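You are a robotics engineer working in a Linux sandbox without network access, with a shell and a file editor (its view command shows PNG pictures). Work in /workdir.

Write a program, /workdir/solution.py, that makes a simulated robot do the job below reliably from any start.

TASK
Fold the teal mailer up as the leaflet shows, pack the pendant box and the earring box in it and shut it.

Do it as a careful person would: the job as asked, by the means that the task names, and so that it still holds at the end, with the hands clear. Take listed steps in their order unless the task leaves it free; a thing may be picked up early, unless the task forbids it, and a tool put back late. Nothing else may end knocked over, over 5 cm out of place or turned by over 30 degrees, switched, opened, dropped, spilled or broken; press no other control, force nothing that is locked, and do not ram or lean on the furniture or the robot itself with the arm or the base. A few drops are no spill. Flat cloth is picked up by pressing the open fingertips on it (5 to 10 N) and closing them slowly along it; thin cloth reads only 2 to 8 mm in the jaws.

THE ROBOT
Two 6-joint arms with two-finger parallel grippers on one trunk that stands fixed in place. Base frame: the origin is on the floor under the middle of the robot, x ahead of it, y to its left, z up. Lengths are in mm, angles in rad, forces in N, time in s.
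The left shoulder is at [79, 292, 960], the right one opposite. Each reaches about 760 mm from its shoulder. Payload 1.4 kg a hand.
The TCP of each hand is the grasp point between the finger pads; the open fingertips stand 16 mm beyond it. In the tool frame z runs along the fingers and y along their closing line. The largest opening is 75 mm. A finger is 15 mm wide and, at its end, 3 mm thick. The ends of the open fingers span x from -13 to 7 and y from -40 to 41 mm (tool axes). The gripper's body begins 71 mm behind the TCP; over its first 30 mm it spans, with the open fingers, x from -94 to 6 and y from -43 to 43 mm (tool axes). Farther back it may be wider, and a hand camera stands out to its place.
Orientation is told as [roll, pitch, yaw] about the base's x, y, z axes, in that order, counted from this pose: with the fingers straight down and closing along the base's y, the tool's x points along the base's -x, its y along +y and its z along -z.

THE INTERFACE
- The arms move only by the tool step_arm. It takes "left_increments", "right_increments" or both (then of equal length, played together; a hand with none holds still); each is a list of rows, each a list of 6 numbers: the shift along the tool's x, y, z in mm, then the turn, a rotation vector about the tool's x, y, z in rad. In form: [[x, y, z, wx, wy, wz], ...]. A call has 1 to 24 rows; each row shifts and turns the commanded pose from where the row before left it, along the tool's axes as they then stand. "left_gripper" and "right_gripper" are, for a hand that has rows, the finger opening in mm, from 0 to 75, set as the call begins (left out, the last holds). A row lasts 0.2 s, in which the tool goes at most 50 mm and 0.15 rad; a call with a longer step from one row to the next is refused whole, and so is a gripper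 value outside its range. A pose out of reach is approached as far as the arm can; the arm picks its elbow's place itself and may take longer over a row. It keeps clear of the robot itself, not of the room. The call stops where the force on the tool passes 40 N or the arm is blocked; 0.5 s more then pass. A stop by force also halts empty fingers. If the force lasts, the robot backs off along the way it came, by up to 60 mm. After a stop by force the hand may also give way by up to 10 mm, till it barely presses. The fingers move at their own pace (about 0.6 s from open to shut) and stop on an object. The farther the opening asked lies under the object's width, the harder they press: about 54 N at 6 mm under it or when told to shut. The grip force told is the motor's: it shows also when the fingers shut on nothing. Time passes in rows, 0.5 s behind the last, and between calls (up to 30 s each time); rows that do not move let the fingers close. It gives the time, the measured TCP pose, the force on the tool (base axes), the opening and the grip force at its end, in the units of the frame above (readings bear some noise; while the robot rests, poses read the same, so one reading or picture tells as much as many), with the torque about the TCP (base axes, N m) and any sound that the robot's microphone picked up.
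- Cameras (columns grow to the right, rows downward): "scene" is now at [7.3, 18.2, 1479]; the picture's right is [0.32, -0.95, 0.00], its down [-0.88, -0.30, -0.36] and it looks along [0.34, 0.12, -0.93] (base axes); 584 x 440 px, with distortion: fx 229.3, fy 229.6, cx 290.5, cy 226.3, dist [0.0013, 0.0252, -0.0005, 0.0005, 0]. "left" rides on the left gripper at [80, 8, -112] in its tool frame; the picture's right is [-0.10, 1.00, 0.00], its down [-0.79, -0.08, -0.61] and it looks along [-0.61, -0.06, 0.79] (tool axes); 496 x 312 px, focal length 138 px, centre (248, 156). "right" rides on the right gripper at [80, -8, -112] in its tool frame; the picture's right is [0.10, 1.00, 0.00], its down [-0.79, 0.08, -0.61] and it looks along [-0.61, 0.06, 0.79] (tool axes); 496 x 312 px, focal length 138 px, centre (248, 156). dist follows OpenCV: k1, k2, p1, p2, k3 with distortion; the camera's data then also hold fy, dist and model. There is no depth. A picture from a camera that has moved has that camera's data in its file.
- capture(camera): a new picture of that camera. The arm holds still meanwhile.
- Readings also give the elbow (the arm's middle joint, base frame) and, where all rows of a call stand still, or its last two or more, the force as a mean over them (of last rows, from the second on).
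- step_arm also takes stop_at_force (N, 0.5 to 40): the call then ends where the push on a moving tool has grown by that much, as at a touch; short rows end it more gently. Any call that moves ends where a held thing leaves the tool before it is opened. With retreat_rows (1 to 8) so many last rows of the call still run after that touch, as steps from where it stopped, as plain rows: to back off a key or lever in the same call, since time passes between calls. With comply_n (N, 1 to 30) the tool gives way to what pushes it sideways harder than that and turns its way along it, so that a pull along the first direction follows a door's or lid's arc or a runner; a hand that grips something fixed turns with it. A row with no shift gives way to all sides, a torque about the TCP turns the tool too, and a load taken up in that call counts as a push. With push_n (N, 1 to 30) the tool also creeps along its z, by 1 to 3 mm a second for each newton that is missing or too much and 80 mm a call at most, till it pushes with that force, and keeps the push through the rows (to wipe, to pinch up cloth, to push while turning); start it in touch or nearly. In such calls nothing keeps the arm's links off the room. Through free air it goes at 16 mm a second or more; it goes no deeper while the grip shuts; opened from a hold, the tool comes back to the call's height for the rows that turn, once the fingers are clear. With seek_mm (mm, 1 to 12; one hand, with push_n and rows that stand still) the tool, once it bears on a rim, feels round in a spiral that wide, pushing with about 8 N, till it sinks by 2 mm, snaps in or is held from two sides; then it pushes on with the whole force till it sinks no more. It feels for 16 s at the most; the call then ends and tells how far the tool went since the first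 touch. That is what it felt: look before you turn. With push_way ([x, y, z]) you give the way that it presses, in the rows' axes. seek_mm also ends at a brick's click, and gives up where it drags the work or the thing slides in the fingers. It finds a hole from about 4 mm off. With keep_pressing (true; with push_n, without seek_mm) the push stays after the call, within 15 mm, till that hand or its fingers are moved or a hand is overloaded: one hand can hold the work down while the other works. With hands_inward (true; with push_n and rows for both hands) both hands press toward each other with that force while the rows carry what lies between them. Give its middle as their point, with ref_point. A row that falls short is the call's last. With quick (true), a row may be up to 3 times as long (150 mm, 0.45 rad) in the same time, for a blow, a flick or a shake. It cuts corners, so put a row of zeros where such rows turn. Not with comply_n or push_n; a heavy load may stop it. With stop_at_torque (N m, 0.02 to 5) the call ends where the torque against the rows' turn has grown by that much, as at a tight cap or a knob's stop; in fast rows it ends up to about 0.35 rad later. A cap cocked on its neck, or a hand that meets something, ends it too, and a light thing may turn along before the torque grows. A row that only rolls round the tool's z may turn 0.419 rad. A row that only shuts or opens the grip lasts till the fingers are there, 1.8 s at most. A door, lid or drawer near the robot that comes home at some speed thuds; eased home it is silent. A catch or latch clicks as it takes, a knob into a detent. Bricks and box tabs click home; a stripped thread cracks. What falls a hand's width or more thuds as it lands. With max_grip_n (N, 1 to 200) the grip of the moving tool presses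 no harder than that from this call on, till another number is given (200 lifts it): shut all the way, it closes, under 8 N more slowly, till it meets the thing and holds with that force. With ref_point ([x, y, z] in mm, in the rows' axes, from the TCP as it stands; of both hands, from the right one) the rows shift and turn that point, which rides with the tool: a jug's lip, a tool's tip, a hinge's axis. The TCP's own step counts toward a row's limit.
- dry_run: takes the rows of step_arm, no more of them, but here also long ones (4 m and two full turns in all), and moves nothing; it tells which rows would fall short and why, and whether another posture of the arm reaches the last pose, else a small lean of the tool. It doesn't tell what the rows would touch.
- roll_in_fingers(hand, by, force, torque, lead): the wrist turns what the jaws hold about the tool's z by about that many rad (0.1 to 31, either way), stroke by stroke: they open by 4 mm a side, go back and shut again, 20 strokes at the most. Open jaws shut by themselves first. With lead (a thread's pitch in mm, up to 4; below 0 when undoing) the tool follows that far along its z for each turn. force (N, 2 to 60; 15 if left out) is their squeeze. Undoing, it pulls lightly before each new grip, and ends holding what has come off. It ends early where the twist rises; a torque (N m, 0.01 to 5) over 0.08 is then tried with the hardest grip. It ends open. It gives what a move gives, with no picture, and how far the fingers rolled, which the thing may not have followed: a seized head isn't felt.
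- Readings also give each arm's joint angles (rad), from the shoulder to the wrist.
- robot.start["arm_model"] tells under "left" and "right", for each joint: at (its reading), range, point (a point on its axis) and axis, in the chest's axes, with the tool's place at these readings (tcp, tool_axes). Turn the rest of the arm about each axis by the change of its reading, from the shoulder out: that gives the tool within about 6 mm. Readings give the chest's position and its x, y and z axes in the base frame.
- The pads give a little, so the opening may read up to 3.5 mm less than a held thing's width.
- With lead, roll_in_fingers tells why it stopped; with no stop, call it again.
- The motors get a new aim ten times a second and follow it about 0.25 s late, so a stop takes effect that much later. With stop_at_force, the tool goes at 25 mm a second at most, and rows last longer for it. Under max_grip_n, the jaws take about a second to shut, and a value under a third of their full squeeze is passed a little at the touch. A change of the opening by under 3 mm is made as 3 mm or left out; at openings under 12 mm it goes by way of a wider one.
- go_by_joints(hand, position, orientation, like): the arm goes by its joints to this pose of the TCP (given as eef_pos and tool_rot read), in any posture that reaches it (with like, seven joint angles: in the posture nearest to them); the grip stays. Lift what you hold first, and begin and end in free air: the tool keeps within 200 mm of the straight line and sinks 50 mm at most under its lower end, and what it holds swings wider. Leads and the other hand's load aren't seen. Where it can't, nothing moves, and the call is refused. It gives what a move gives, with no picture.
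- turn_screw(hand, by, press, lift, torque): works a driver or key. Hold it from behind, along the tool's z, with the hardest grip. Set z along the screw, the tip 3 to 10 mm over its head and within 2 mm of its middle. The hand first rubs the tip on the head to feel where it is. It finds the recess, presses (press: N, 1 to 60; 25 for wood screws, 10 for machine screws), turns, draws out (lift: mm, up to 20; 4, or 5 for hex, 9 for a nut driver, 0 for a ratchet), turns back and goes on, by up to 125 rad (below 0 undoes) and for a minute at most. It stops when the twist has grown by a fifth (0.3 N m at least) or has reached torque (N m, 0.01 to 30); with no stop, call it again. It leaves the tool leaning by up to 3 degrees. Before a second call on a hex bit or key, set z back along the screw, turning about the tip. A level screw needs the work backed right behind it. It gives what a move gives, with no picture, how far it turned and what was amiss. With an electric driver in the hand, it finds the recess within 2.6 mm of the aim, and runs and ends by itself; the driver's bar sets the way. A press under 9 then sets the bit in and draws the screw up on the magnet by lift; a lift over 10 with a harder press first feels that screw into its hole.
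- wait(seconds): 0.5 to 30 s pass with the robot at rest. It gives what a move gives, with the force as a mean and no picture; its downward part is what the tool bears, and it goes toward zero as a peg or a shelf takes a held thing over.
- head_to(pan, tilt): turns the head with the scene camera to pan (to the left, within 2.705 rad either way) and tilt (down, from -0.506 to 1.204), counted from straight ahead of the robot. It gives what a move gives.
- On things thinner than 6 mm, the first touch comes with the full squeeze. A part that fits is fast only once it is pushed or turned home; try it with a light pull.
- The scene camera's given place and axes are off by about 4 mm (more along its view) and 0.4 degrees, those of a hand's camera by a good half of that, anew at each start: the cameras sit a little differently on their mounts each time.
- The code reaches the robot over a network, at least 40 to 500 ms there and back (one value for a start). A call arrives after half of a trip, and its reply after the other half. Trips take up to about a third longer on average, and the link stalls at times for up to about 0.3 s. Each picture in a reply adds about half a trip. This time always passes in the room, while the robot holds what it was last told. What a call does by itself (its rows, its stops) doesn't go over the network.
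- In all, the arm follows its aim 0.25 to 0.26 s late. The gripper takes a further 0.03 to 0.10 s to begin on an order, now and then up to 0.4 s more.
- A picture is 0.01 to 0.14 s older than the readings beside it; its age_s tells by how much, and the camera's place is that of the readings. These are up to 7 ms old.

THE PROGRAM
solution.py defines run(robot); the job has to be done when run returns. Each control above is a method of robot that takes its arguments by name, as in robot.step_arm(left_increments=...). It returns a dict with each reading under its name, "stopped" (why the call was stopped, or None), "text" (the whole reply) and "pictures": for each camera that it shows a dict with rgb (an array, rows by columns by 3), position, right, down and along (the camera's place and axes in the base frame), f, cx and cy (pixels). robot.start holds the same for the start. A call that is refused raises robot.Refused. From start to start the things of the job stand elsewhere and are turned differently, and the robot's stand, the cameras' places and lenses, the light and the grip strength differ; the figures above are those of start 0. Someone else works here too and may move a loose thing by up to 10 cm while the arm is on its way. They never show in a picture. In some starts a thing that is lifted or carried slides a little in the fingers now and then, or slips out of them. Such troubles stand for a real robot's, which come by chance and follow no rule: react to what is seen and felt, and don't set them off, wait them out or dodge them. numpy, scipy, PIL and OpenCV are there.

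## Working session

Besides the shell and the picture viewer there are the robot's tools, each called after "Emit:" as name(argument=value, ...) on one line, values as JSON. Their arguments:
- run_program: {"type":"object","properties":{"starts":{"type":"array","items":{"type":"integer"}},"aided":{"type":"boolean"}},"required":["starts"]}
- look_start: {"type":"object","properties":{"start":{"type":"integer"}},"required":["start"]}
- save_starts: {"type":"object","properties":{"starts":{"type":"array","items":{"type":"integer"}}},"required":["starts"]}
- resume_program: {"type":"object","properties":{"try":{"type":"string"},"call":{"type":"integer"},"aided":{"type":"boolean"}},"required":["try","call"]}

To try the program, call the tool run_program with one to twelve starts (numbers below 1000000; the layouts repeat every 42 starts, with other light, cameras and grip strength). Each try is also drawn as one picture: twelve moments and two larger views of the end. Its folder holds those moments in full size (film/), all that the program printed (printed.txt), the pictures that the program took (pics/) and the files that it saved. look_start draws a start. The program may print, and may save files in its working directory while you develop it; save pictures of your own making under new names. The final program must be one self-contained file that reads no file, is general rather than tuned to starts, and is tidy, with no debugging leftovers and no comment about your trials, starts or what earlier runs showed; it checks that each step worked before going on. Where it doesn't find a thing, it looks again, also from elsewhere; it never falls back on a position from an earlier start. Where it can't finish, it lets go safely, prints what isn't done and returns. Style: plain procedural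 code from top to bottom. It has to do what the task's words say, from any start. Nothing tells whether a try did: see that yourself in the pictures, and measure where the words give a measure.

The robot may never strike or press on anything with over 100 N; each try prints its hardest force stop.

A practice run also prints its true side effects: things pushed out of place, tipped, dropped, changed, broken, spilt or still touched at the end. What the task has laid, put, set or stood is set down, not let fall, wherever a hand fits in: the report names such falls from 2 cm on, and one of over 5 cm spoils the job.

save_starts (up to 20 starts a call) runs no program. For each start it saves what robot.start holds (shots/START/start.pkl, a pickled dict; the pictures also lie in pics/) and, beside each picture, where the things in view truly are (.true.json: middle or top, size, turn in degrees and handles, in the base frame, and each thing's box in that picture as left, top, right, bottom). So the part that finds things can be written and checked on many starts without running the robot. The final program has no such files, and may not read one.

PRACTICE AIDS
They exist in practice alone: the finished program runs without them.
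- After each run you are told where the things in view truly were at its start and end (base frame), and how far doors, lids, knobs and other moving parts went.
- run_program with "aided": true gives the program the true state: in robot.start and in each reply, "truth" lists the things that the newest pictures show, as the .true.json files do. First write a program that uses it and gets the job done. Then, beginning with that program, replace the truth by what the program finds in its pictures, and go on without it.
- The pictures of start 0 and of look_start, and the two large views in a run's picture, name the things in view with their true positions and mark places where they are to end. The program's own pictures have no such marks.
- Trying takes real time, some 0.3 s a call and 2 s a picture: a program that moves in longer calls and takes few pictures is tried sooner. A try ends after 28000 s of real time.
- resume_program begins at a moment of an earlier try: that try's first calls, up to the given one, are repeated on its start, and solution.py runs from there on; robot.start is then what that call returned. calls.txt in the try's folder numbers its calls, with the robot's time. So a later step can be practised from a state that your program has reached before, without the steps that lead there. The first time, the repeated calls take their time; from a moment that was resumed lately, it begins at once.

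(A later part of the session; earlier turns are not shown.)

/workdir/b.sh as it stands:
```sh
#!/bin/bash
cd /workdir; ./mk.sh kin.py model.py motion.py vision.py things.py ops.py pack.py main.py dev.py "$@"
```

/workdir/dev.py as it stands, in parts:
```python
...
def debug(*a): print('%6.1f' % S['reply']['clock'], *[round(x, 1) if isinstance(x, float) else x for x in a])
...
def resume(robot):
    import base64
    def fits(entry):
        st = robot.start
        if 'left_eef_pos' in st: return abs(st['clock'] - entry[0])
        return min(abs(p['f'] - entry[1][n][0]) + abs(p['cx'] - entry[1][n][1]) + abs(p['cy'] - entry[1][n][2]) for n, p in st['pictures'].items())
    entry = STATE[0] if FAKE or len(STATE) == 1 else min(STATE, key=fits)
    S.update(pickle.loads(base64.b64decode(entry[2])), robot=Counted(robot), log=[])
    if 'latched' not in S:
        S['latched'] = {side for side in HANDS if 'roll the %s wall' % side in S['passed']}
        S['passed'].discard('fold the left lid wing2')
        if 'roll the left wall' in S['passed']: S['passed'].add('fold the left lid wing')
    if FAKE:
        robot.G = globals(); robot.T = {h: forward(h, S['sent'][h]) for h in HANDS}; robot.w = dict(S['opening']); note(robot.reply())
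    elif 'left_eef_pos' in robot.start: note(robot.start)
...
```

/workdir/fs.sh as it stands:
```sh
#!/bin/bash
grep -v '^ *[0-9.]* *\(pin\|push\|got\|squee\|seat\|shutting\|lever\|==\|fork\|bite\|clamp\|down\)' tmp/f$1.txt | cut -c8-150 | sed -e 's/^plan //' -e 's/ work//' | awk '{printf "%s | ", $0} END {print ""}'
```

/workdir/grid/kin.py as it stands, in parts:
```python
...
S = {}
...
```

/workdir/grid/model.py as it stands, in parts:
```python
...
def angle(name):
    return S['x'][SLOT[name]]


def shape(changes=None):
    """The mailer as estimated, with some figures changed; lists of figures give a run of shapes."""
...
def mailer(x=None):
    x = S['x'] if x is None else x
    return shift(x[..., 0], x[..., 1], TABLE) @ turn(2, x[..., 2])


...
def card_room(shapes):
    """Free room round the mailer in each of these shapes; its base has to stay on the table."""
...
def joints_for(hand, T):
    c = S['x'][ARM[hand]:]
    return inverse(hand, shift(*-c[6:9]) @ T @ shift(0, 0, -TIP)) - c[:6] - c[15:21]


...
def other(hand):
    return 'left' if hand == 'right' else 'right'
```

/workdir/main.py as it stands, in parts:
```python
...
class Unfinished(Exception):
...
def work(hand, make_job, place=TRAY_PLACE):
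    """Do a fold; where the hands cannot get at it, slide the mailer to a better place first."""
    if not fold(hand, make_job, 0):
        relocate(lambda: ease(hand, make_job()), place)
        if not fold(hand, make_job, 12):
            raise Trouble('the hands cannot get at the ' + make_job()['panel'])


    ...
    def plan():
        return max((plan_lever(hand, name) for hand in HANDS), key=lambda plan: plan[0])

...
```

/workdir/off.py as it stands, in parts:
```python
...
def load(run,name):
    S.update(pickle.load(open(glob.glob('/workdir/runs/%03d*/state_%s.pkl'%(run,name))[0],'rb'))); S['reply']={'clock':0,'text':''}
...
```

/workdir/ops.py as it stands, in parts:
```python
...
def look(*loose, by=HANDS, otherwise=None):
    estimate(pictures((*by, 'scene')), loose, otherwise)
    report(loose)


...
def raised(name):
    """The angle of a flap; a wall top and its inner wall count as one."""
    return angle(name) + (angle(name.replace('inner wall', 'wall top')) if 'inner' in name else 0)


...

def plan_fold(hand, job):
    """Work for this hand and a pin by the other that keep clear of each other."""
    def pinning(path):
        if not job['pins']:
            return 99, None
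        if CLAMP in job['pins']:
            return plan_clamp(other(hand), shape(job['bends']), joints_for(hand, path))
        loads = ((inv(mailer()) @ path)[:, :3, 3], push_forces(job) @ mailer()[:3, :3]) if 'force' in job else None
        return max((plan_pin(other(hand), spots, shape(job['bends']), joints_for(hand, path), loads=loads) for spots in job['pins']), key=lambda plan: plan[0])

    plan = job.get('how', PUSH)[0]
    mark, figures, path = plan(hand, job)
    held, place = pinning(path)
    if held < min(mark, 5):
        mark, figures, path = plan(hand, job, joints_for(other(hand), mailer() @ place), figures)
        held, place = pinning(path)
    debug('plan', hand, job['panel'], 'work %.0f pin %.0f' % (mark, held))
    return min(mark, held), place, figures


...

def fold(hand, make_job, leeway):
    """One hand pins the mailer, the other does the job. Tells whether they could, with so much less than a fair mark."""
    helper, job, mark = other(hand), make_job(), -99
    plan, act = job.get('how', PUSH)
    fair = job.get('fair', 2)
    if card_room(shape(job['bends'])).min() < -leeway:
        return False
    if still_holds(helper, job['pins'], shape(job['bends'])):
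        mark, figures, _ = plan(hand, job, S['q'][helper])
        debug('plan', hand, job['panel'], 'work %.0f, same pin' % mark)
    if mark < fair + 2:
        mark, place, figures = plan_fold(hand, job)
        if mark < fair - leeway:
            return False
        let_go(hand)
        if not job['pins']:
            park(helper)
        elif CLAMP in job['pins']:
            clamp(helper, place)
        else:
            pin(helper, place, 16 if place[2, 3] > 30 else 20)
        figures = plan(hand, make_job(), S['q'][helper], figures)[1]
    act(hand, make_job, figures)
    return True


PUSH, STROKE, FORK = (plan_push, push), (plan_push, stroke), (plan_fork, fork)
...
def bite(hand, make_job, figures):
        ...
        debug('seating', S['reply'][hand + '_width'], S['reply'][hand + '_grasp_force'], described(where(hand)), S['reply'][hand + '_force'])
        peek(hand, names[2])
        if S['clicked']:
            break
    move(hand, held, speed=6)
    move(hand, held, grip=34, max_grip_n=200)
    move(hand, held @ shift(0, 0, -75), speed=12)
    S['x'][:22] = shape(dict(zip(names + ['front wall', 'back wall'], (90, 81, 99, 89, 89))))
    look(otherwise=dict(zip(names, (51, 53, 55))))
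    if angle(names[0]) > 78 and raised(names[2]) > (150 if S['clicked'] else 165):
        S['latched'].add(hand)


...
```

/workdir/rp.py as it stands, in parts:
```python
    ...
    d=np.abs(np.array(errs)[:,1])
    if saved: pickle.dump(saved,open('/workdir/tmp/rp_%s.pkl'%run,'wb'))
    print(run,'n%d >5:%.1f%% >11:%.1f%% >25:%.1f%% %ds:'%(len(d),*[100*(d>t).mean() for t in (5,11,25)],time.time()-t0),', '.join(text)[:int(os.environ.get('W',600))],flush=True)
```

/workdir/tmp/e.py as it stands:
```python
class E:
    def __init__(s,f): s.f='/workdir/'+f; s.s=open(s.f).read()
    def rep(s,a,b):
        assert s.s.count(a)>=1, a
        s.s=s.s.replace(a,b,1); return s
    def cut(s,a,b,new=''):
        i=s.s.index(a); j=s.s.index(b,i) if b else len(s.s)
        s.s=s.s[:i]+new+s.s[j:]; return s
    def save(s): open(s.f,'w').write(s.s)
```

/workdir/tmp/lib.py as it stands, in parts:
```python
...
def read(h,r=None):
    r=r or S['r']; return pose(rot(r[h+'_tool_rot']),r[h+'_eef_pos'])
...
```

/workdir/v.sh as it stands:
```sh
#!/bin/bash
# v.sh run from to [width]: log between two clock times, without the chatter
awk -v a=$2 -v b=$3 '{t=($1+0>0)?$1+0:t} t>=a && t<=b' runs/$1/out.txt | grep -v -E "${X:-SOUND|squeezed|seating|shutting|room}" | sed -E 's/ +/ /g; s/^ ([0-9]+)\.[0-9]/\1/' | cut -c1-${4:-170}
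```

```bash
cd /workdir; cat > embed.py <<'EOF'
"embed.py RUN call [RUN call ...] -> state.py"
import sys,base64,glob,pickle,json
out=[]
for run,call in zip(sys.argv[1::2],sys.argv[2::2]):
    r=glob.glob('/workdir/runs/%s*'%run.zfill(3))[0] if not glob.glob('/workdir/runs/'+run) else '/workdir/runs/'+run
    b=open('%s/state_%s.pkl'%(r,call),'rb').read(); s=pickle.loads(b)
    cams={}
    for n in ('scene','left','right'):
        j=json.load(open(sorted(glob.glob('%s/pics/*_%s.json'%(r,n)))[0])); cams[n]=(j['f'],j['cx'],j['cy'])
    out.append((s['reply']['clock'],cams,base64.b64encode(b)))
    print(r.split('/')[-1],'call',s['calls'],cams['scene'])
open('/workdir/state.py','w').write('STATE = %r\n'%out)
EOF
cat > tmp/ed4.py <<'EOF'
from e import E
o=E('ops.py')
o.rep('''    look(otherwise=dict(zip(names, (51, 53, 55))))
    if angle(names[0]) > 78 and raised(names[2]) > (150 if S['clicked'] else 165):
        S['latched'].add(hand)''','''    if not S['clicked']:
        look(otherwise=dict(zip(names, (51, 53, 55))))
    if angle(names[0]) > 80 and raised(names[2]) > 165:
        S['latched'].add(hand)
        look()''')
o.save()
d=E('dev.py')
d.rep("    if 'latched' not in S:\n","    print('resumed at', S['calls'], S['reply']['clock'], list(robot.start)[:4])\n    if 'latched' not in S:\n")
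d.save()
EOF
cd tmp; python3 ed4.py; cd ..; export OMP_NUM_THREADS=1 OPENBLAS_NUM_THREADS=1; ./b.sh; (python3 fake.py 41 > tmp/f41.txt 2>&1 & python3 fake.py 0 > tmp/f0.txt 2>&1; wait); ./fs.sh 41 | cut -c1-1800; ./fs.sh 0 | cut -c1-1800
```

```text
slide [419.4  82.6 -66.3] [430.7 106.8 -70.2] 0.0 14.7 14.7 | lever right inner wall 12.7 | lever left inner wall 12.4 | lever left lid wing 6.7 | lever front wall 11.0 | right front wall 11 pin 9 | left lid 11 pin 5 | left lid 3 pin 5 | left left lid wing 8, same pin | slide [412.   43.2 -80.2] [425.9  77.2 -70.6] -10.9 13.4 13.8 | left left back ear 13 pin 9 | left left front ear 7, same pin | right right back ear 10 pin -22 | right right back ear 7 pin 5 | right right back ear 9 pin -18 | rying to fold the right back ear: the hands cannot get at the right back ear. | right right back ear 8 pin -25 | right right back ear 9 pin -0 | right right back ear 6 pin 6 | right right back ear 1 pin -23 | right right back ear 8 pin -21 | right right back ear 3 pin 8 | right right back ear 8 pin -23 | right right back ear 8 pin -22 | right right back ear 7 pin 8 | slide [417.2  56.1 -87.4] [414.6  49.6 -83.8] -3.2 11.4 14.4 | right right back ear 10 pin 10 | right right front ear 10, same pin | left left outer wall 10 pin 8 | left left inner wall -6 pin 14 | right right outer wall -18 pin 14 | right right outer wall -20 pin 14 | right right outer wall -22 pin 14 | right right outer wall -17 pin 14 | right right outer wall -22 pin 14 | right right outer wall -11 pin 14 | right right outer wall -8 pin 14 | right right outer wall -22 pin 14 | right right outer wall -6 pin 14 | right right outer wall -21 pin 14 | slide [421.3  91.4 -78. ] [416.7  95.5 -83.1] -6.0 13.9 14.0 | right right outer wall -6 pin 14 | right right inner wall -26, same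 pin | right right inner wall -5 pin 13 | grip earring box 9.8 right [  3.9   0.4 -30.7   0.   -0. ] | pick earring box [  3.9   0.4 -30.7   0.   -0. ] [0. 0. 0.] [0, 0, 0] 49 0 | put earring box 11.4 (-35 8 14|y89 l33>-78) | grip pendant box 9.5 
slide [375.1  62.6 -73.2] [348.3  82.6 -63.6] 0.0 14.4 14.2 | lever right inner wall 13.0 | lever left inner wall 13.1 | lever left lid wing 10.0 | lever front wall 12.9 | right front wall -5 pin 8 | right front wall -5 pin 11 | right front wall -4 pin 11 | right front wall 11 pin 12 | slide [395.1  59.2 -55.4] [350.4  89.3 -64.1] -7.7 14.7 14.7 | right front wall 11 pin 8 | left lid 11 pin 6 | left lid 4 pin 5 | left left lid wing 8, same pin | slide [405.2  57.7 -82.3] [355.   70.7 -70.1] -8.9 11.5 13.1 | left left back ear 11 pin 12 | left left front ear 10, same pin | right right back ear 7 pin 13 | right right front ear 8, same pin | left left outer wall 10 pin 12 | left left inner wall -5 pin 14 | right right outer wall 11 pin 14 | right right inner wall -26, same pin | right right inner wall -6 pin 13 | grip earring box 9.8 right [  3.3  -0.1 -28.9  -0.    0. ] | pick earring box [  3.3  -0.1 -28.9  -0.    0. ] [ 0. -0.  0.] [0, 0, 0] 49 0 | put earring box 11.7 (35 6 14|y92 l32>-100) | grip pendant box 8.2 right [  0.8  -0.1 -48.4   0.    0. ] | pick pendant box [  0.8  -0.1 -48.4   0.    0. ] [-0. -0. -0.] [0, 0, 0] 49 0 | put pendant box 7.4 (-34 2 21|y91 l36>-84) | left tuck flap 4 pin 14 | left left lid wing 10, same pin | right right lid wing 10 pin 9 | left tuck flap 14 pin 3 | left lid 15 pin 99 | ler is folded, packed and shut. | END real 224 cpu 219 | 21 cpu 224 | 
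```

```bash
cd /workdir; cat > tmp/ed5.py <<'EOF'
from e import E
o=E('ops.py')
o.rep('''def plan_fold(hand, job):
    """Work for this hand and a pin by the other that keep clear of each other."""''','''def plan_fold(hand, job, attempts=3):
    """Work for this hand and a hold by the other that keep clear of each other: by how much they beat a fair mark, the hold, the work."""''')
o.cut("    plan = job.get('how', PUSH)[0]\n","def fold(",'''    plan, fair, found = job.get('how', PUSH)[0], job.get('fair', 2), []
    for _ in range(attempts):
        mark, figures, path = plan(hand, job)
        held, place = pinning(path)
        found.append((min(mark, held) - fair, place, figures))
        if held < min(mark, 5):
            mark, figures, path = plan(hand, job, joints_for(other(hand), mailer() @ place), figures)
            held, place = pinning(path)
            found.append((min(mark, held) - fair, place, figures))
        debug('plan', hand, job['panel'], 'work %.0f pin %.0f' % (mark, held))
        if max(mark for mark, *_ in found) > 0:
            break
    return max(found, key=lambda plan: plan[0])


def ease(hand, job):
    free = card_room(shape(job['bends'])).min()
    return free if free < 0 else plan_fold(hand, job, 1)[0]


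''')
o.rep("        if mark < fair - leeway:\n","        if mark < -leeway:\n")
o.save()
EOF
cd tmp; python3 ed5.py; cd ..; python3 embed.py 079_start2 509 079_start41 730 079_start3 782; ./b.sh state.py
```

```text
079_start2 call 509 (455.5, 290.5, 226.3)
079_start41 call 730 (422.6, 290.5, 226.3)
079_start3 call 782 (597.6, 290.5, 226.3)
```

Emit:
resume_program(try="079_start2", call=509, aided=true)

```text
start 2: the program ran to its end; ended at 888 s after 3 calls; force stops 0; side effects: none; picture: runs/080_start2/film.png
truly, at the start (base frame, mm): teal mailer middle [351.0, 150.0, 741.0], turned -73.0 degrees; pendant box middle [373.0, -235.0, 762.0], turned -94.0 degrees; teal mailer inside top [355.0, 151.0, 743.0], turned -73.0 degrees; earring box middle [462.0, -246.0, 761.0], turned -94.0 degrees; teal mailer front wall middle [272.0, 126.0, 741.0], turned to 0.0 degrees (shut 90.0, open 0.0); teal mailer right front ear middle [305.0, 18.0, 741.0], turned to -0.0 degrees (shut 90.0, open 0.0); teal mailer right outer wall middle [387.0, 30.0, 741.0], turned to -0.0 degrees (shut 90.0, open 0.0); teal mailer back wall middle [431.0, 173.0, 741.0], turned to -0.0 degrees (shut 90.0, open 0.0); teal mailer right wall top middle [397.0, -4.0, 741.0], turned to -0.0 degrees (shut 90.0, open 0.0); teal mailer left front ear middle [241.0, 234.0, 741.0], turned to -0.0 degrees (shut 90.0, open 0.0); teal mailer right inner wall middle [407.0, -36.0, 741.0], turned to -0.0 degrees (shut 90.0, open 0.0); teal mailer right back ear middle [462.0, 65.0, 741.0], turned to 0.0 degrees (shut 90.0, open 0.0); order board middle [417.0, -240.0, 746.0], turned -97.0 degrees; teal mailer left outer wall middle [315.0, 269.0, 741.0], turned to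 -0.0 degrees (shut 90.0, open 0.0); teal mailer left back ear middle [397.0, 281.0, 741.0], turned to 0.0 degrees (shut 90.0, open 0.0); teal mailer left wall top middle [305.0, 303.0, 741.0], turned to -0.0 degrees (shut 90.0, open 0.0)
truly, at the end (base frame, mm): teal mailer middle [436.0, 66.0, 741.0], turned -76.0 degrees; pendant box middle [447.0, 29.0, 753.0], turned -166.0 degrees; teal mailer inside top [440.0, 67.0, 743.0], turned -76.0 degrees; earring box middle [430.0, 102.0, 752.0], turned -166.0 degrees; teal mailer lid middle [488.0, 79.0, 854.0], turned to -1.3 degrees (shut 90.0, open 0.0); teal mailer left wall top middle [414.0, 154.0, 805.0], turned to 86.5 degrees (shut 90.0, open 0.0); teal mailer left lid wing middle [466.0, 182.0, 854.0], turned to -7.3 degrees (shut 90.0, open 0.0); teal mailer tuck flap middle [491.0, 80.0, 932.0], turned to 0.1 degrees (shut 90.0, open 0.0); teal mailer left inner wall middle [415.0, 150.0, 774.0], turned to 92.8 degrees (shut 90.0, open 0.0); teal mailer left outer wall middle [414.0, 157.0, 773.0], turned to 89.5 degrees (shut 90.0, open 0.0); teal mailer front wall middle [384.0, 54.0, 773.0], turned to 86.5 degrees (shut 90.0, open 0.0); teal mailer back wall middle [486.0, 79.0, 773.0], turned to 89.4 degrees (shut 90.0, open 0.0); teal mailer left front ear middle [341.0, 147.0, 770.0], turned to -63.1 degrees (shut 90.0, open 0.0); teal mailer right wall top middle [457.0, -21.0, 805.0], turned to 78.8 degrees (shut 90.0, open 0.0); teal mailer right inner wall middle [456.0, -18.0, 775.0], turned to 100.4 degrees (shut 90.0, open 0.0); teal mailer right lid wing middle [513.0, -23.0, 854.0], turned to 0.1 degrees (shut 90.0, open 0.0)
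truly, parts that move: teal mailer front wall turns from 90 (shut) to 0 (open) degrees: 0 at the start, 0 to 158.3 on the way, 86.5 at the end; teal mailer right front ear turns from 90 (shut) to 0 (open) degrees: -0 at the start, -68.8 to 156.6 on the way, 89.4 at the end; teal mailer right outer wall turns from 90 (shut) to 0 (open) degrees: -0 at the start, -0.2 to 90.4 on the way, 89.6 at the end; teal mailer back wall turns from 90 (shut) to 0 (open) degrees: -0 at the start, -0.1 to 149.9 on the way, 89.4 at the end; teal mailer right wall top turns from 90 (shut) to 0 (open) degrees: -0 at the start, -0.5 to 85.2 on the way, 78.8 at the end; teal mailer left front ear turns from 90 (shut) to 0 (open) degrees: -0 at the start, -68.8 to 0.2 on the way, -63.1 at the end; teal mailer right inner wall turns from 90 (shut) to 0 (open) degrees: -0 at the start, -0 to 110 on the way, 100.4 at the end; teal mailer right back ear turns from 90 (shut) to 0 (open) degrees: 0 at the start, -33.2 to 158.4 on the way, 89.5 at the end
```

```bash
ls /workdir/runs | tail -3
```

```text
079_start41
079_start5
080_start2
```

```bash
cd /workdir; cat runs/080_start2/out.txt | cut -c1-200 | tail -20
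```

```text
resumed at 509 887.0 ['stopped', 'text', 'clock', 'left_eef_pos']
Traceback (most recent call last):
  File "solution.py", line 2344, in run
    try: run0(robot)
         ~~~~^^^^^^^
  File "solution.py", line 2213, in run
    pack_boxes()
    ~~~~~~~~~~^^
  File "solution.py", line 2190, in pack_boxes
    del S['things'][name]
        ~~~~~~~~~~~^^^^^^
KeyError: 'pendant box'
 887.4   look 177/246 fw 86 bw 89 lfe -63 lbe 89 low 90 lwt 86 liw 93 llw -7 rfe 89 rbe 89 row 90 rwt 79 riw 100 at 436,66,741,-76 t0  WRONG lfe 90(-63) lwt 81(86) liw 99(93)
 887.4 END real 2 cpu 1
```

```bash
cd /workdir; sed -i "s/        del S\['things'\]\[name\]\n\n\ndef shut_mailer/XX/" main.py; python3 - <<'EOF'
import sys; sys.path.insert(0,'/workdir/tmp')
from e import E
E('main.py').rep("        del S['things'][name]\n","        S['things'].pop(name, None)\n").save()
EOF
./b.sh state.py
```

```text
(no output)
```

Emit:
resume_program(try="079_start2", call=509, aided=true)

```text
start 2: the program ran to its end; ended at 1612 s after 448 calls; force stops 1, the hardest at 48 N; side effects: none; picture: runs/081_start2/film.png
truly, at the start (base frame, mm): teal mailer middle [351.0, 150.0, 741.0], turned -73.0 degrees; pendant box middle [373.0, -235.0, 762.0], turned -94.0 degrees; teal mailer inside top [355.0, 151.0, 743.0], turned -73.0 degrees; earring box middle [462.0, -246.0, 761.0], turned -94.0 degrees; teal mailer front wall middle [272.0, 126.0, 741.0], turned to 0.0 degrees (shut 90.0, open 0.0); teal mailer right front ear middle [305.0, 18.0, 741.0], turned to -0.0 degrees (shut 90.0, open 0.0); teal mailer right outer wall middle [387.0, 30.0, 741.0], turned to -0.0 degrees (shut 90.0, open 0.0); teal mailer back wall middle [431.0, 173.0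, 741.0], turned to -0.0 degrees (shut 90.0, open 0.0); teal mailer right wall top middle [397.0, -4.0, 741.0], turned to -0.0 degrees (shut 90.0, open 0.0); teal mailer left front ear middle [241.0, 234.0, 741.0], turned to -0.0 degrees (shut 90.0, open 0.0); teal mailer right inner wall middle [407.0, -36.0, 741.0], turned to -0.0 degrees (shut 90.0, open 0.0); teal mailer right back ear middle [462.0, 65.0, 741.0], turned to 0.0 degrees (shut 90.0, open 0.0); order board middle [417.0, -240.0, 746.0], turned -97.0 degrees; teal mailer left outer wall middle [315.0, 269.0, 741.0], turned to -0.0 degrees (shut 90.0, open 0.0); teal mailer left back ear middle [397.0, 281.0, 741.0], turned to 0.0 degrees (shut 90.0, open 0.0); teal mailer left wall top middle [305.0, 303.0, 741.0], turned to -0.0 degrees (shut 90.0, open 0.0)
truly, at the end (base frame, mm): teal mailer middle [420.0, 50.0, 741.0], turned -66.0 degrees; pendant box middle [436.0, 11.0, 753.0], turned -158.0 degrees; teal mailer inside top [423.0, 52.0, 743.0], turned -66.0 degrees; earring box middle [408.0, 83.0, 752.0], turned -157.0 degrees; teal mailer left lid wing middle [410.0, 139.0, 854.0], turned to 82.7 degrees (shut 90.0, open 0.0); teal mailer left wall top middle [383.0, 132.0, 805.0], turned to 85.6 degrees (shut 90.0, open 0.0); order board middle [417.0, -240.0, 746.0], turned -97.0 degrees; teal mailer left outer wall middle [381.0, 135.0, 773.0], turned to 89.5 degrees (shut 90.0, open 0.0); teal mailer left inner wall middle [384.0, 129.0, 774.0], turned to 93.7 degrees (shut 90.0, open 0.0); teal mailer left front ear middle [312.0, 111.0, 771.0], turned to -65.2 degrees (shut 90.0, open 0.0); teal mailer tuck flap middle [441.0, 60.0, 916.0], turned to 63.0 degrees (shut 90.0, open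 0.0); teal mailer lid middle [465.0, 71.0, 854.0], turned to 1.5 degrees (shut 90.0, open 0.0); teal mailer front wall middle [372.0, 28.0, 773.0], turned to 87.8 degrees (shut 90.0, open 0.0); teal mailer right wall top middle [457.0, -32.0, 805.0], turned to 78.2 degrees (shut 90.0, open 0.0); teal mailer right lid wing middle [479.0, -15.0, 854.0], turned to 86.4 degrees (shut 90.0, open 0.0); teal mailer right inner wall middle [455.0, -29.0, 775.0], turned to 101.0 degrees (shut 90.0, open 0.0)
truly, parts that move: teal mailer front wall turns from 90 (shut) to 0 (open) degrees: 0 at the start, 0 to 90.9 on the way, 87.8 at the end; teal mailer right front ear turns from 90 (shut) to 0 (open) degrees: -0 at the start, -0 to 89.6 on the way, 89.5 at the end; teal mailer right outer wall turns from 90 (shut) to 0 (open) degrees: -0 at the start, -0 to 90.4 on the way, 89.7 at the end; teal mailer back wall turns from 90 (shut) to 0 (open) degrees: -0 at the start, -0 to 91.2 on the way, 90.1 at the end; teal mailer right wall top turns from 90 (shut) to 0 (open) degrees: -0 at the start, -0 to 78.8 on the way, 78.2 at the end; teal mailer left front ear turns from 90 (shut) to 0 (open) degrees: -0 at the start, -72.4 to -0 on the way, -65.2 at the end; teal mailer right inner wall turns from 90 (shut) to 0 (open) degrees: -0 at the start, -0 to 101.4 on the way, 101 at the end; teal mailer right back ear turns from 90 (shut) to 0 (open) degrees: 0 at the start, 0 to 89.5 on the way, 89.5 at the end
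```

```bash
cd /workdir; ./v.sh 081_start2 0 9999 210 | sed -E 's/lfe 90\(-?[0-9]+\)//; s/[lr](wt|iw) [0-9]+\([0-9]+\)//g; s/WRONG *$//' | head -70
```

```text
resumed at 509 887.0 ['stopped', 'text', 'clock', 'left_eef_pos']
887 == 509 fold the tuck flap
887 plan left tuck flap work 7 pin 14
898 look 110/145 
906 clamp right (55 -53 37|y-179 l19>-14) [2.5, 1.9, 4.3] 2.7 35.8
914 look 51/73 at 438,67,742,-77 t1 
914 fork left [-0.6 54.6 55.1 22.6 55.6] (-55 58 187|y-180 l54>180) (-55 49 178|y153 l68>-152)
929 got (-52 64 160|y127 l88>-147) (-55 69 158|y128 l88>-145) [-4.4, 0.4, 2.5] 2.7 15.6
 peek l -11 tf 99 at 444,65,742,-79 t0
934 look 130/211 l -1 tf 53 at 442,66,742,-78 t1 off [-1. -0.8 0.8] 
934 == 532 fold the left lid wing
934 plan left left lid wing work 10, same pin
944 look 73/101 
944 push left (-115 67 119|y86 l73>173) (-100 23 118|y115 l68>-170) (-50 48 121|y135 l64>-143)
953 got (-115 66 120|y87 l73>173)(-102 22 118|y114 l68>-170)(-54 56 120|y135 l64>-141) [2.3, 2.9, -0.8]
 peek fw 91 bw 91 l 6 tf 52 llw 34 at 435,61,746,-77 t5
959 look 137/216 l 2 llw 16 at 434,63,745,-76 t4 off [-0.8 -3.8 -0.3] 
959 == 548 fold the left lid wing
959 plan left left lid wing work 14, same pin
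972 look 63/94 fw 89 llw 12 WRONG   llw 17(12)
972 push left (-115 42 120|y1 l63>167) (-92 13 115|y27 l64>-169) (-52 41 121|y74 l73>-138)
982 got (-115 42 119|y2 l63>166)(-92 8 112|y26 l64>-171)(-54 42 117|y73 l72>-137) [-2.1, 1.3, 1.9]
 peek fw 86 bw 89 l -5 llw 150 at 436,61,742,-79 t0
988 look 137/217 l -1 llw 84 at 440,61,742,-78 t0 WRONG    llw 88(84)
988 == 565 fold the right lid wing
988 plan right right lid wing work 8 pin 9
1010.2 look 115/173 off [ 2.3 -1.7 -0.4] 
1015.7 clamp left (-46 -51 37|y-1 l33>-176) [-2.5, 0.2, 0.6] 2.7 35.5
1024.0 look 116/133 at 444,62,742,-78 t0 
1024.0 push right (118 67 113|y81 l88>-9) (100 21 113|y72 l77>-19) (50 47 116|y55 l73>-38)
1033.2 got (120 68 109|y80 l88>-9)(104 25 111|y73 l77>-20)(62 58 113|y53 l73>-42) [2.1, -2.6, 1.3]
 peek fw 89 bw 91 l 4 lfe -67 rlw 45 at 435,70,742,-74 t0
1038.5 look 178/268 l 2 lfe -68 llw 81 rlw 26 at 435,61,743,-79 t2 
1038.5 == 590 fold the right lid wing
1038.5 plan right right lid wing work 14 pin -7
1038.5 plan right right lid wing work 13 pin -5
1038.5 plan right right lid wing work 14 pin -27
1038.5 plan right right lid wing work 14 pin -10
1038.5 plan right right lid wing work 14 pin -9
1038.5 plan right right lid wing work 11 pin 5
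1038.5 plan right right lid wing work 14 pin -11
1038.5 plan right right lid wing work 14 pin -9
1038.5 plan right right lid wing work 14 pin -6
1038.5 plan right right lid wing work 14 pin -1
1038.5 plan right right lid wing work 14 pin -16
1038.5 plan right right lid wing work 9 pin 1
1038.5 slide [420. 45. -66.] [428.5 52.5 -72.8] 79.8 -7.5 -6.7
1083.6 look 51/60 rlw 22 at 433,60,741,-81 t0 
1091.8 pin right (96 22 65|y0 l13>1) [-2.8, -2.9, 10.1] dz -1.0 roll -0.2
1094.8 look 74/89 
1102.4 pin left (-100 -7 58|y1 l40>177) [-7.5, 9.3, 17.3] dz -7.5 roll -2.4
1103.9 look 56/69 bw 89 tf 54 llw 84 rlw 8 at 429,56,744,-77 t2 WRONG   rlw 24(8)
1108.9 stopped: stopped in row 10 (right hand): the force on the tool passed its limit at 48 N (the readings are from after the stop); the commanded pose is now the measured one [] [-1.6, 0.2, 1.5] [0.9, -2.6, 
While trying to fold the right lid wing: a hand met something.
1112.5 look 85/101 bw 91 l 9 rwt 78 rlw 21 at 424,58,743,-74 t1 
1129.5 look 262/319 l 1 at 396,64,741,-83 t0 WRONG l 5(1) tf 49(53)   
1129.5 == 632 fold the right lid wing
1129.5 plan right right lid wing work 14 pin -9
1129.5 plan right right lid wing work 14 pin -11
1129.5 plan right right lid wing work 14 pin -21
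1129.5 plan right right lid wing work 14 pin -10
1129.5 plan right right lid wing work 13 pin 2
1129.5 plan right right lid wing work 8 pin 7
1129.5 slide [420. 45. -66.] [410.2 53.7 -74.5] 80.1 0.7 -6.8
1168.7 look 96/126 WRONG l 5(1) tf 49(53)  
1176.7 pin right (97 -21 60|y-1 l19>1) [-1.7, -1.6, 11.3] dz -5.5 roll -0.5
1179.9 look 74/97 rlw 17 WRONG l 5(0) tf 49(53)   rlw 22(17)
1188.0 pin left (-95 11 65|y0 l45>180) [-4.5, 0.3, 16.1] dz -1.0 roll -0.3
1189.6 look 92/136 lfe -72 at 409,60,741,-75 t0 WRONG   rlw 22(17)
1192.4 look 95/154 bw 89 l -2 rlw 1 at 414,44,741,-68 t0 WRONG l 2(-2)   rlw 6(1)
```

```bash
cd /workdir; ls; wc -l *.py; ./v.sh 081_start2 1192 9999 170 | head -150
```

```text
__pycache__
b.sh
cal0.py
calls.sh
colfit.py
corners.pkl
crop.py
dev.py
embed.py
fake.py
fit0.py
fs.sh
grid
kin.py
lib.py
logpics.py
logv.py
main.py
mk.sh
model.py
mont.py
motion.py
off.py
old
ops.py
out.sh
outs.sh
pack.py
pics
plot.py
prim.py
rp.py
runs
shots
show.sh
solution.py
spheres.npy
st.sh
start0
state.py
things.py
tmp
util.py
v.sh
vision.py
vt.py
w.sh
x0.py
x1.py
x2.py
x3.py
    27 cal0.py
    37 colfit.py
     8 crop.py
   132 dev.py
    12 embed.py
    32 fake.py
    48 fit0.py
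   114 kin.py
   104 lib.py
    13 logpics.py
    13 logv.py
   275 main.py
   205 model.py
    15 mont.py
   241 motion.py
    21 off.py
   731 ops.py
   221 pack.py
    15 plot.py
    58 prim.py
    50 rp.py
  2350 solution.py
     1 state.py
   101 things.py
    27 util.py
   337 vision.py
    47 vt.py
     4 x0.py
    27 x1.py
     7 x2.py
    27 x3.py
  5300 total
1192.4 look 95/154 bw 89 l -2 rlw 1 at 414,44,741,-68 t0 WRONG l 2(-2) lfe 90(-72) lwt 81(86) rlw 6(1)
1200.9 plan right right lid wing work 7 pin 14
1215.0 look 134/195 lfe -68 rlw 10 at 414,47,741,-66 t0 WRONG lfe 90(-68) lwt 81(86)
1222.9 clamp left (-22 -52 41|y-1 l31>-173) [-0.6, 0.0, 2.2] 2.7 34.9
1231.7 look 127/169 at 419,50,744,-66 t3 off [ 1.1 -5.3 -0.8] WRONG lfe 90(-68) lwt 81(86) liw 99(93)
1231.7 push right (117 57 108|y70 l86>-17) (97 18 106|y72 l67>-30) (51 43 110|y63 l78>-37)
1240.9 got (117 57 109|y70 l86>-17)(96 20 110|y73 l68>-30)(50 43 109|y63 l77>-37) [-4.0, -2.6, 1.1]
 peek fw 86 l -6 lfe -64 rlw 156 at 419,50,742,-65 t0
1246.1 look 241/346 rlw 87 off [ 3. -1.6 -0.3] WRONG lfe 90(-64) lwt 81(86) liw 99(93)
1246.1 == 691 shut the lid
1246.1 plan left tuck flap work 14 pin -0
1271.0 look 61/91 l -1 WRONG lwt 81(86) liw 99(94)
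1279.5 pin right (94 -5 62|y-1 l23>-0) [3.2, -0.6, 19.9] dz -3.5 roll -0.3
1288.3 look 72/106 WRONG lwt 81(86) liw 99(94)
1288.3 push left (-20 35 186|y-21 l51>155) (-20 -35 127|y0 l56>-153) (-20 -44 78|y-7 l53>-143)
 peek l 8 tf 66
 peek l -0 tf 54
1304.3 got (-19 35 188|y-21 l52>155)(-19 6 177|y-14 l51>173)(-23 -27 140|y-2 l54>-161)(-25 -31 113|y2 l57>-145)(-23 -33 97|y1 l58>-138)(-19 -36 83|y-6 l54>-141) [-1.2, 1.
1308.2 look 185/282 WRONG lfe 90(-64) lwt 81(86)
1308.2 == 731 shut the lid
1308.2 plan left tuck flap work 13, same pin
1320.0 look 59/80 off [ 5.5 -2.3 0.4] WRONG lwt 81(86)
1320.0 push left (-17 32 186|y-1 l56>178) (-17 -39 125|y-14 l64>-161) (-17 -47 75|y-23 l47>-131)
 peek bw 91 l 10 tf 61
 peek l -0 tf 54
1337.2 got (-18 32 186|y-1 l55>178)(-18 3 175|y-5 l59>-174)(-23 -31 134|y-10 l61>-165)(-25 -35 107|y-16 l62>-154)(-22 -35 95|y-21 l58>-144)(-18 -41 81|y-22 l49>-129) [-1.
1341.3 look 169/272 WRONG lfe 90(-64) lwt 81(86) liw 99(94)
1341.3 == 758 shut the lid
1341.3 plan left tuck flap work 13, same pin
1353.9 look 96/137 WRONG lwt 81(86)
1353.9 push left (-15 32 185|y-27 l49>169) (-16 -39 125|y-32 l51>-164) (-16 -47 75|y-13 l50>-140)
 peek l 11 tf 60
 peek l -0 tf 54
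1367.8 got (-17 33 184|y-27 l48>169)(-16 5 175|y-30 l49>178)(-21 -30 138|y-31 l49>-169)(-23 -34 110|y-30 l50>-156)(-21 -34 95|y-24 l52>-146)(-18 -39 78|y-13 l51>-137) [-1
1372.1 look 171/275 WRONG lfe 90(-64) lwt 81(86)
1372.1 == 783 shut the lid
1372.1 plan left tuck flap work 13, same pin
1384.0 look 85/123 WRONG lwt 81(86)
1384.0 push left (-16 31 185|y-27 l54>171) (-17 -38 124|y-14 l57>-139) (-17 -46 75|y-7 l47>-132)
 peek l 10 tf 60
 peek l -0 tf 54
1398.1 got (-18 31 184|y-28 l54>171)(-17 2 176|y-24 l53>-171)(-22 -33 137|y-17 l54>-147)(-22 -36 112|y-12 l57>-132)(-22 -36 97|y-9 l56>-127)(-20 -39 80|y-7 l48>-129) [-1.
1402.4 look 206/303 WRONG lfe 90(-65) lwt 81(86) liw 99(94)
1402.4 == 808 shut the lid
1402.4 plan left tuck flap work 11, same pin
1414.5 look 102/141 WRONG lwt 81(86)
1414.5 push left (-45 31 185|y26 l31>171) (-45 -40 123|y3 l37>-162) (-45 -48 74|y-17 l47>-139)
 peek l 11 tf 62
 peek l 25 tf 89
 peek tf 111
 peek l 9 tf 60
1430.6 got (-45 30 186|y27 l31>171)(-44 -2 174|y20 l32>179)(-44 -30 142|y8 l36>-167)(-43 -36 118|y-2 l40>-156)(-48 -38 94|y-10 l43>-146)(-47 -45 77|y-17 l48>-138) [-0.1, 
1434.0 look 153/216 WRONG lfe 90(-65) lwt 81(86)
1434.0 == 831 shut the lid
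1434.0 plan left tuck flap work 13, same pin
1445.4 look 92/133 WRONG lwt 81(86) liw 99(94)
1445.4 push left (-27 10 178|y-35 l61>-154) (-27 -39 124|y-17 l56>-145) (-27 -47 75|y-18 l44>-128)
 peek l 12
 peek l 18 tf 97
 peek l 24 tf 113
 peek l 9 tf 63
1460.1 got (-29 9 173|y-35 l60>-154)(-27 -1 174|y-29 l60>-152)(-28 -33 140|y-20 l57>-148)(-27 -35 118|y-15 l55>-141)(-32 -37 96|y-14 l49>-134)(-31 -42 77|y-18 l45>-126) [
1463.5 look 165/231 WRONG lfe 90(-65) lwt 81(86) liw 99(94)
1463.5 == 855 shut the lid
1463.5 plan left tuck flap work 13, same pin
1475.2 look 93/137 WRONG lwt 81(86) liw 99(94)
1475.2 push left (-23 13 178|y-19 l47>-164) (-23 -38 125|y-40 l46>-161) (-24 -46 76|y-23 l42>-120)
 peek l 13
 peek l 24 tf 90
 peek l 10 tf 63
1490.0 got (-24 11 175|y-19 l46>-164)(-23 -2 171|y-27 l47>-166)(-22 -30 144|y-38 l47>-163)(-29 -37 110|y-41 l44>-154)(-27 -38 95|y-36 l44>-139)(-26 -42 79|y-23 l43>-118) 
1493.4 look 158/262 WRONG tf 113(63) lfe 90(-65) lwt 81(86) liw 99(94)
1493.4 == 878 shut the lid
1493.4 plan left tuck flap work 13, same pin
1506.0 look 85/121 tf 74 WRONG tf 81(74) lwt 81(86)
1506.0 push left (-23 9 170|y26 l44>-165) (-23 -39 125|y7 l55>-160) (-24 -47 76|y-19 l57>-136)
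 peek l 18 tf 68
 peek l 10 tf 63
1522.0 got (-23 8 169|y26 l44>-165)(-21 -4 166|y23 l47>-168)(-26 -37 137|y14 l51>-166)(-29 -39 108|y1 l56>-154)(-30 -38 91|y-11 l59>-145)(-26 -45 76|y-19 l57>-134) [-0.1,
1525.1 look 161/238 WRONG lfe 90(-65) lwt 81(86)
1525.1 == 900 shut the lid
1525.1 plan left tuck flap work 13, same pin
1537.2 look 32/79 bw 88 l -7 tf 40 off [9. 1.3 6. ] WRONG l 9(-7) tf 63(40) lwt 81(86)
1537.2 push left (-16 12 178|y-26 l62>164) (-17 -37 127|y-48 l49>-167) (-17 -46 78|y-24 l45>-138)
 peek l -9 tf 63
 peek l -2
1555.2 got (-16 8 179|y-26 l63>163)(-17 2 173|y-32 l57>167)(-20 -28 141|y-44 l49>-175)(-24 -33 113|y-48 l48>-156)(-23 -34 98|y-41 l49>-143)(-21 -39 81|y-23 l47>-135) [-0.
1559.7 look 177/273 off [ 3.9 -1. 0.8] WRONG lfe 90(-65) lwt 81(86) liw 99(94)
1559.7 == 927 shut the lid
1559.7 plan left tuck flap work 13, same pin
1573.5 look 40/59 WRONG lwt 81(86)
1573.5 push left (-13 37 185|y25 l70>172) (-13 -36 129|y-32 l56>-178) (-13 -45 79|y-24 l52>-142)
 peek l 6 tf 73
 peek bw 90 l 2 tf 89
 peek tf 63
1593.1 got (-13 34 182|y25 l70>172)(-12 3 175|y6 l66>170)(-14 -30 141|y-22 l58>176)(-19 -33 109|y-37 l53>-169)(-20 -36 92|y-38 l53>-155)(-16 -41 78|y-24 l52>-140) [-1.6, 
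1596.2 look 146/243 WRONG lfe 90(-65) lwt 81(86) liw 99(94)
Not done: could not shut the lid, nor go on to the steps after it.
1596.2 == 950 take the hands clear
1611.3 look 41/74 fw 88 bw 90 l 2 tf 63 lfe -65 lbe 89 low 90 lwt 86 liw 94 llw 83 rfe 89 rbe 90 row 90 rwt 78 riw 101 rlw 86 at 420,50,741,-66 t0 WRONG lfe 90(-65) lwt 8
1611.3 END real 1603 cpu 330
```

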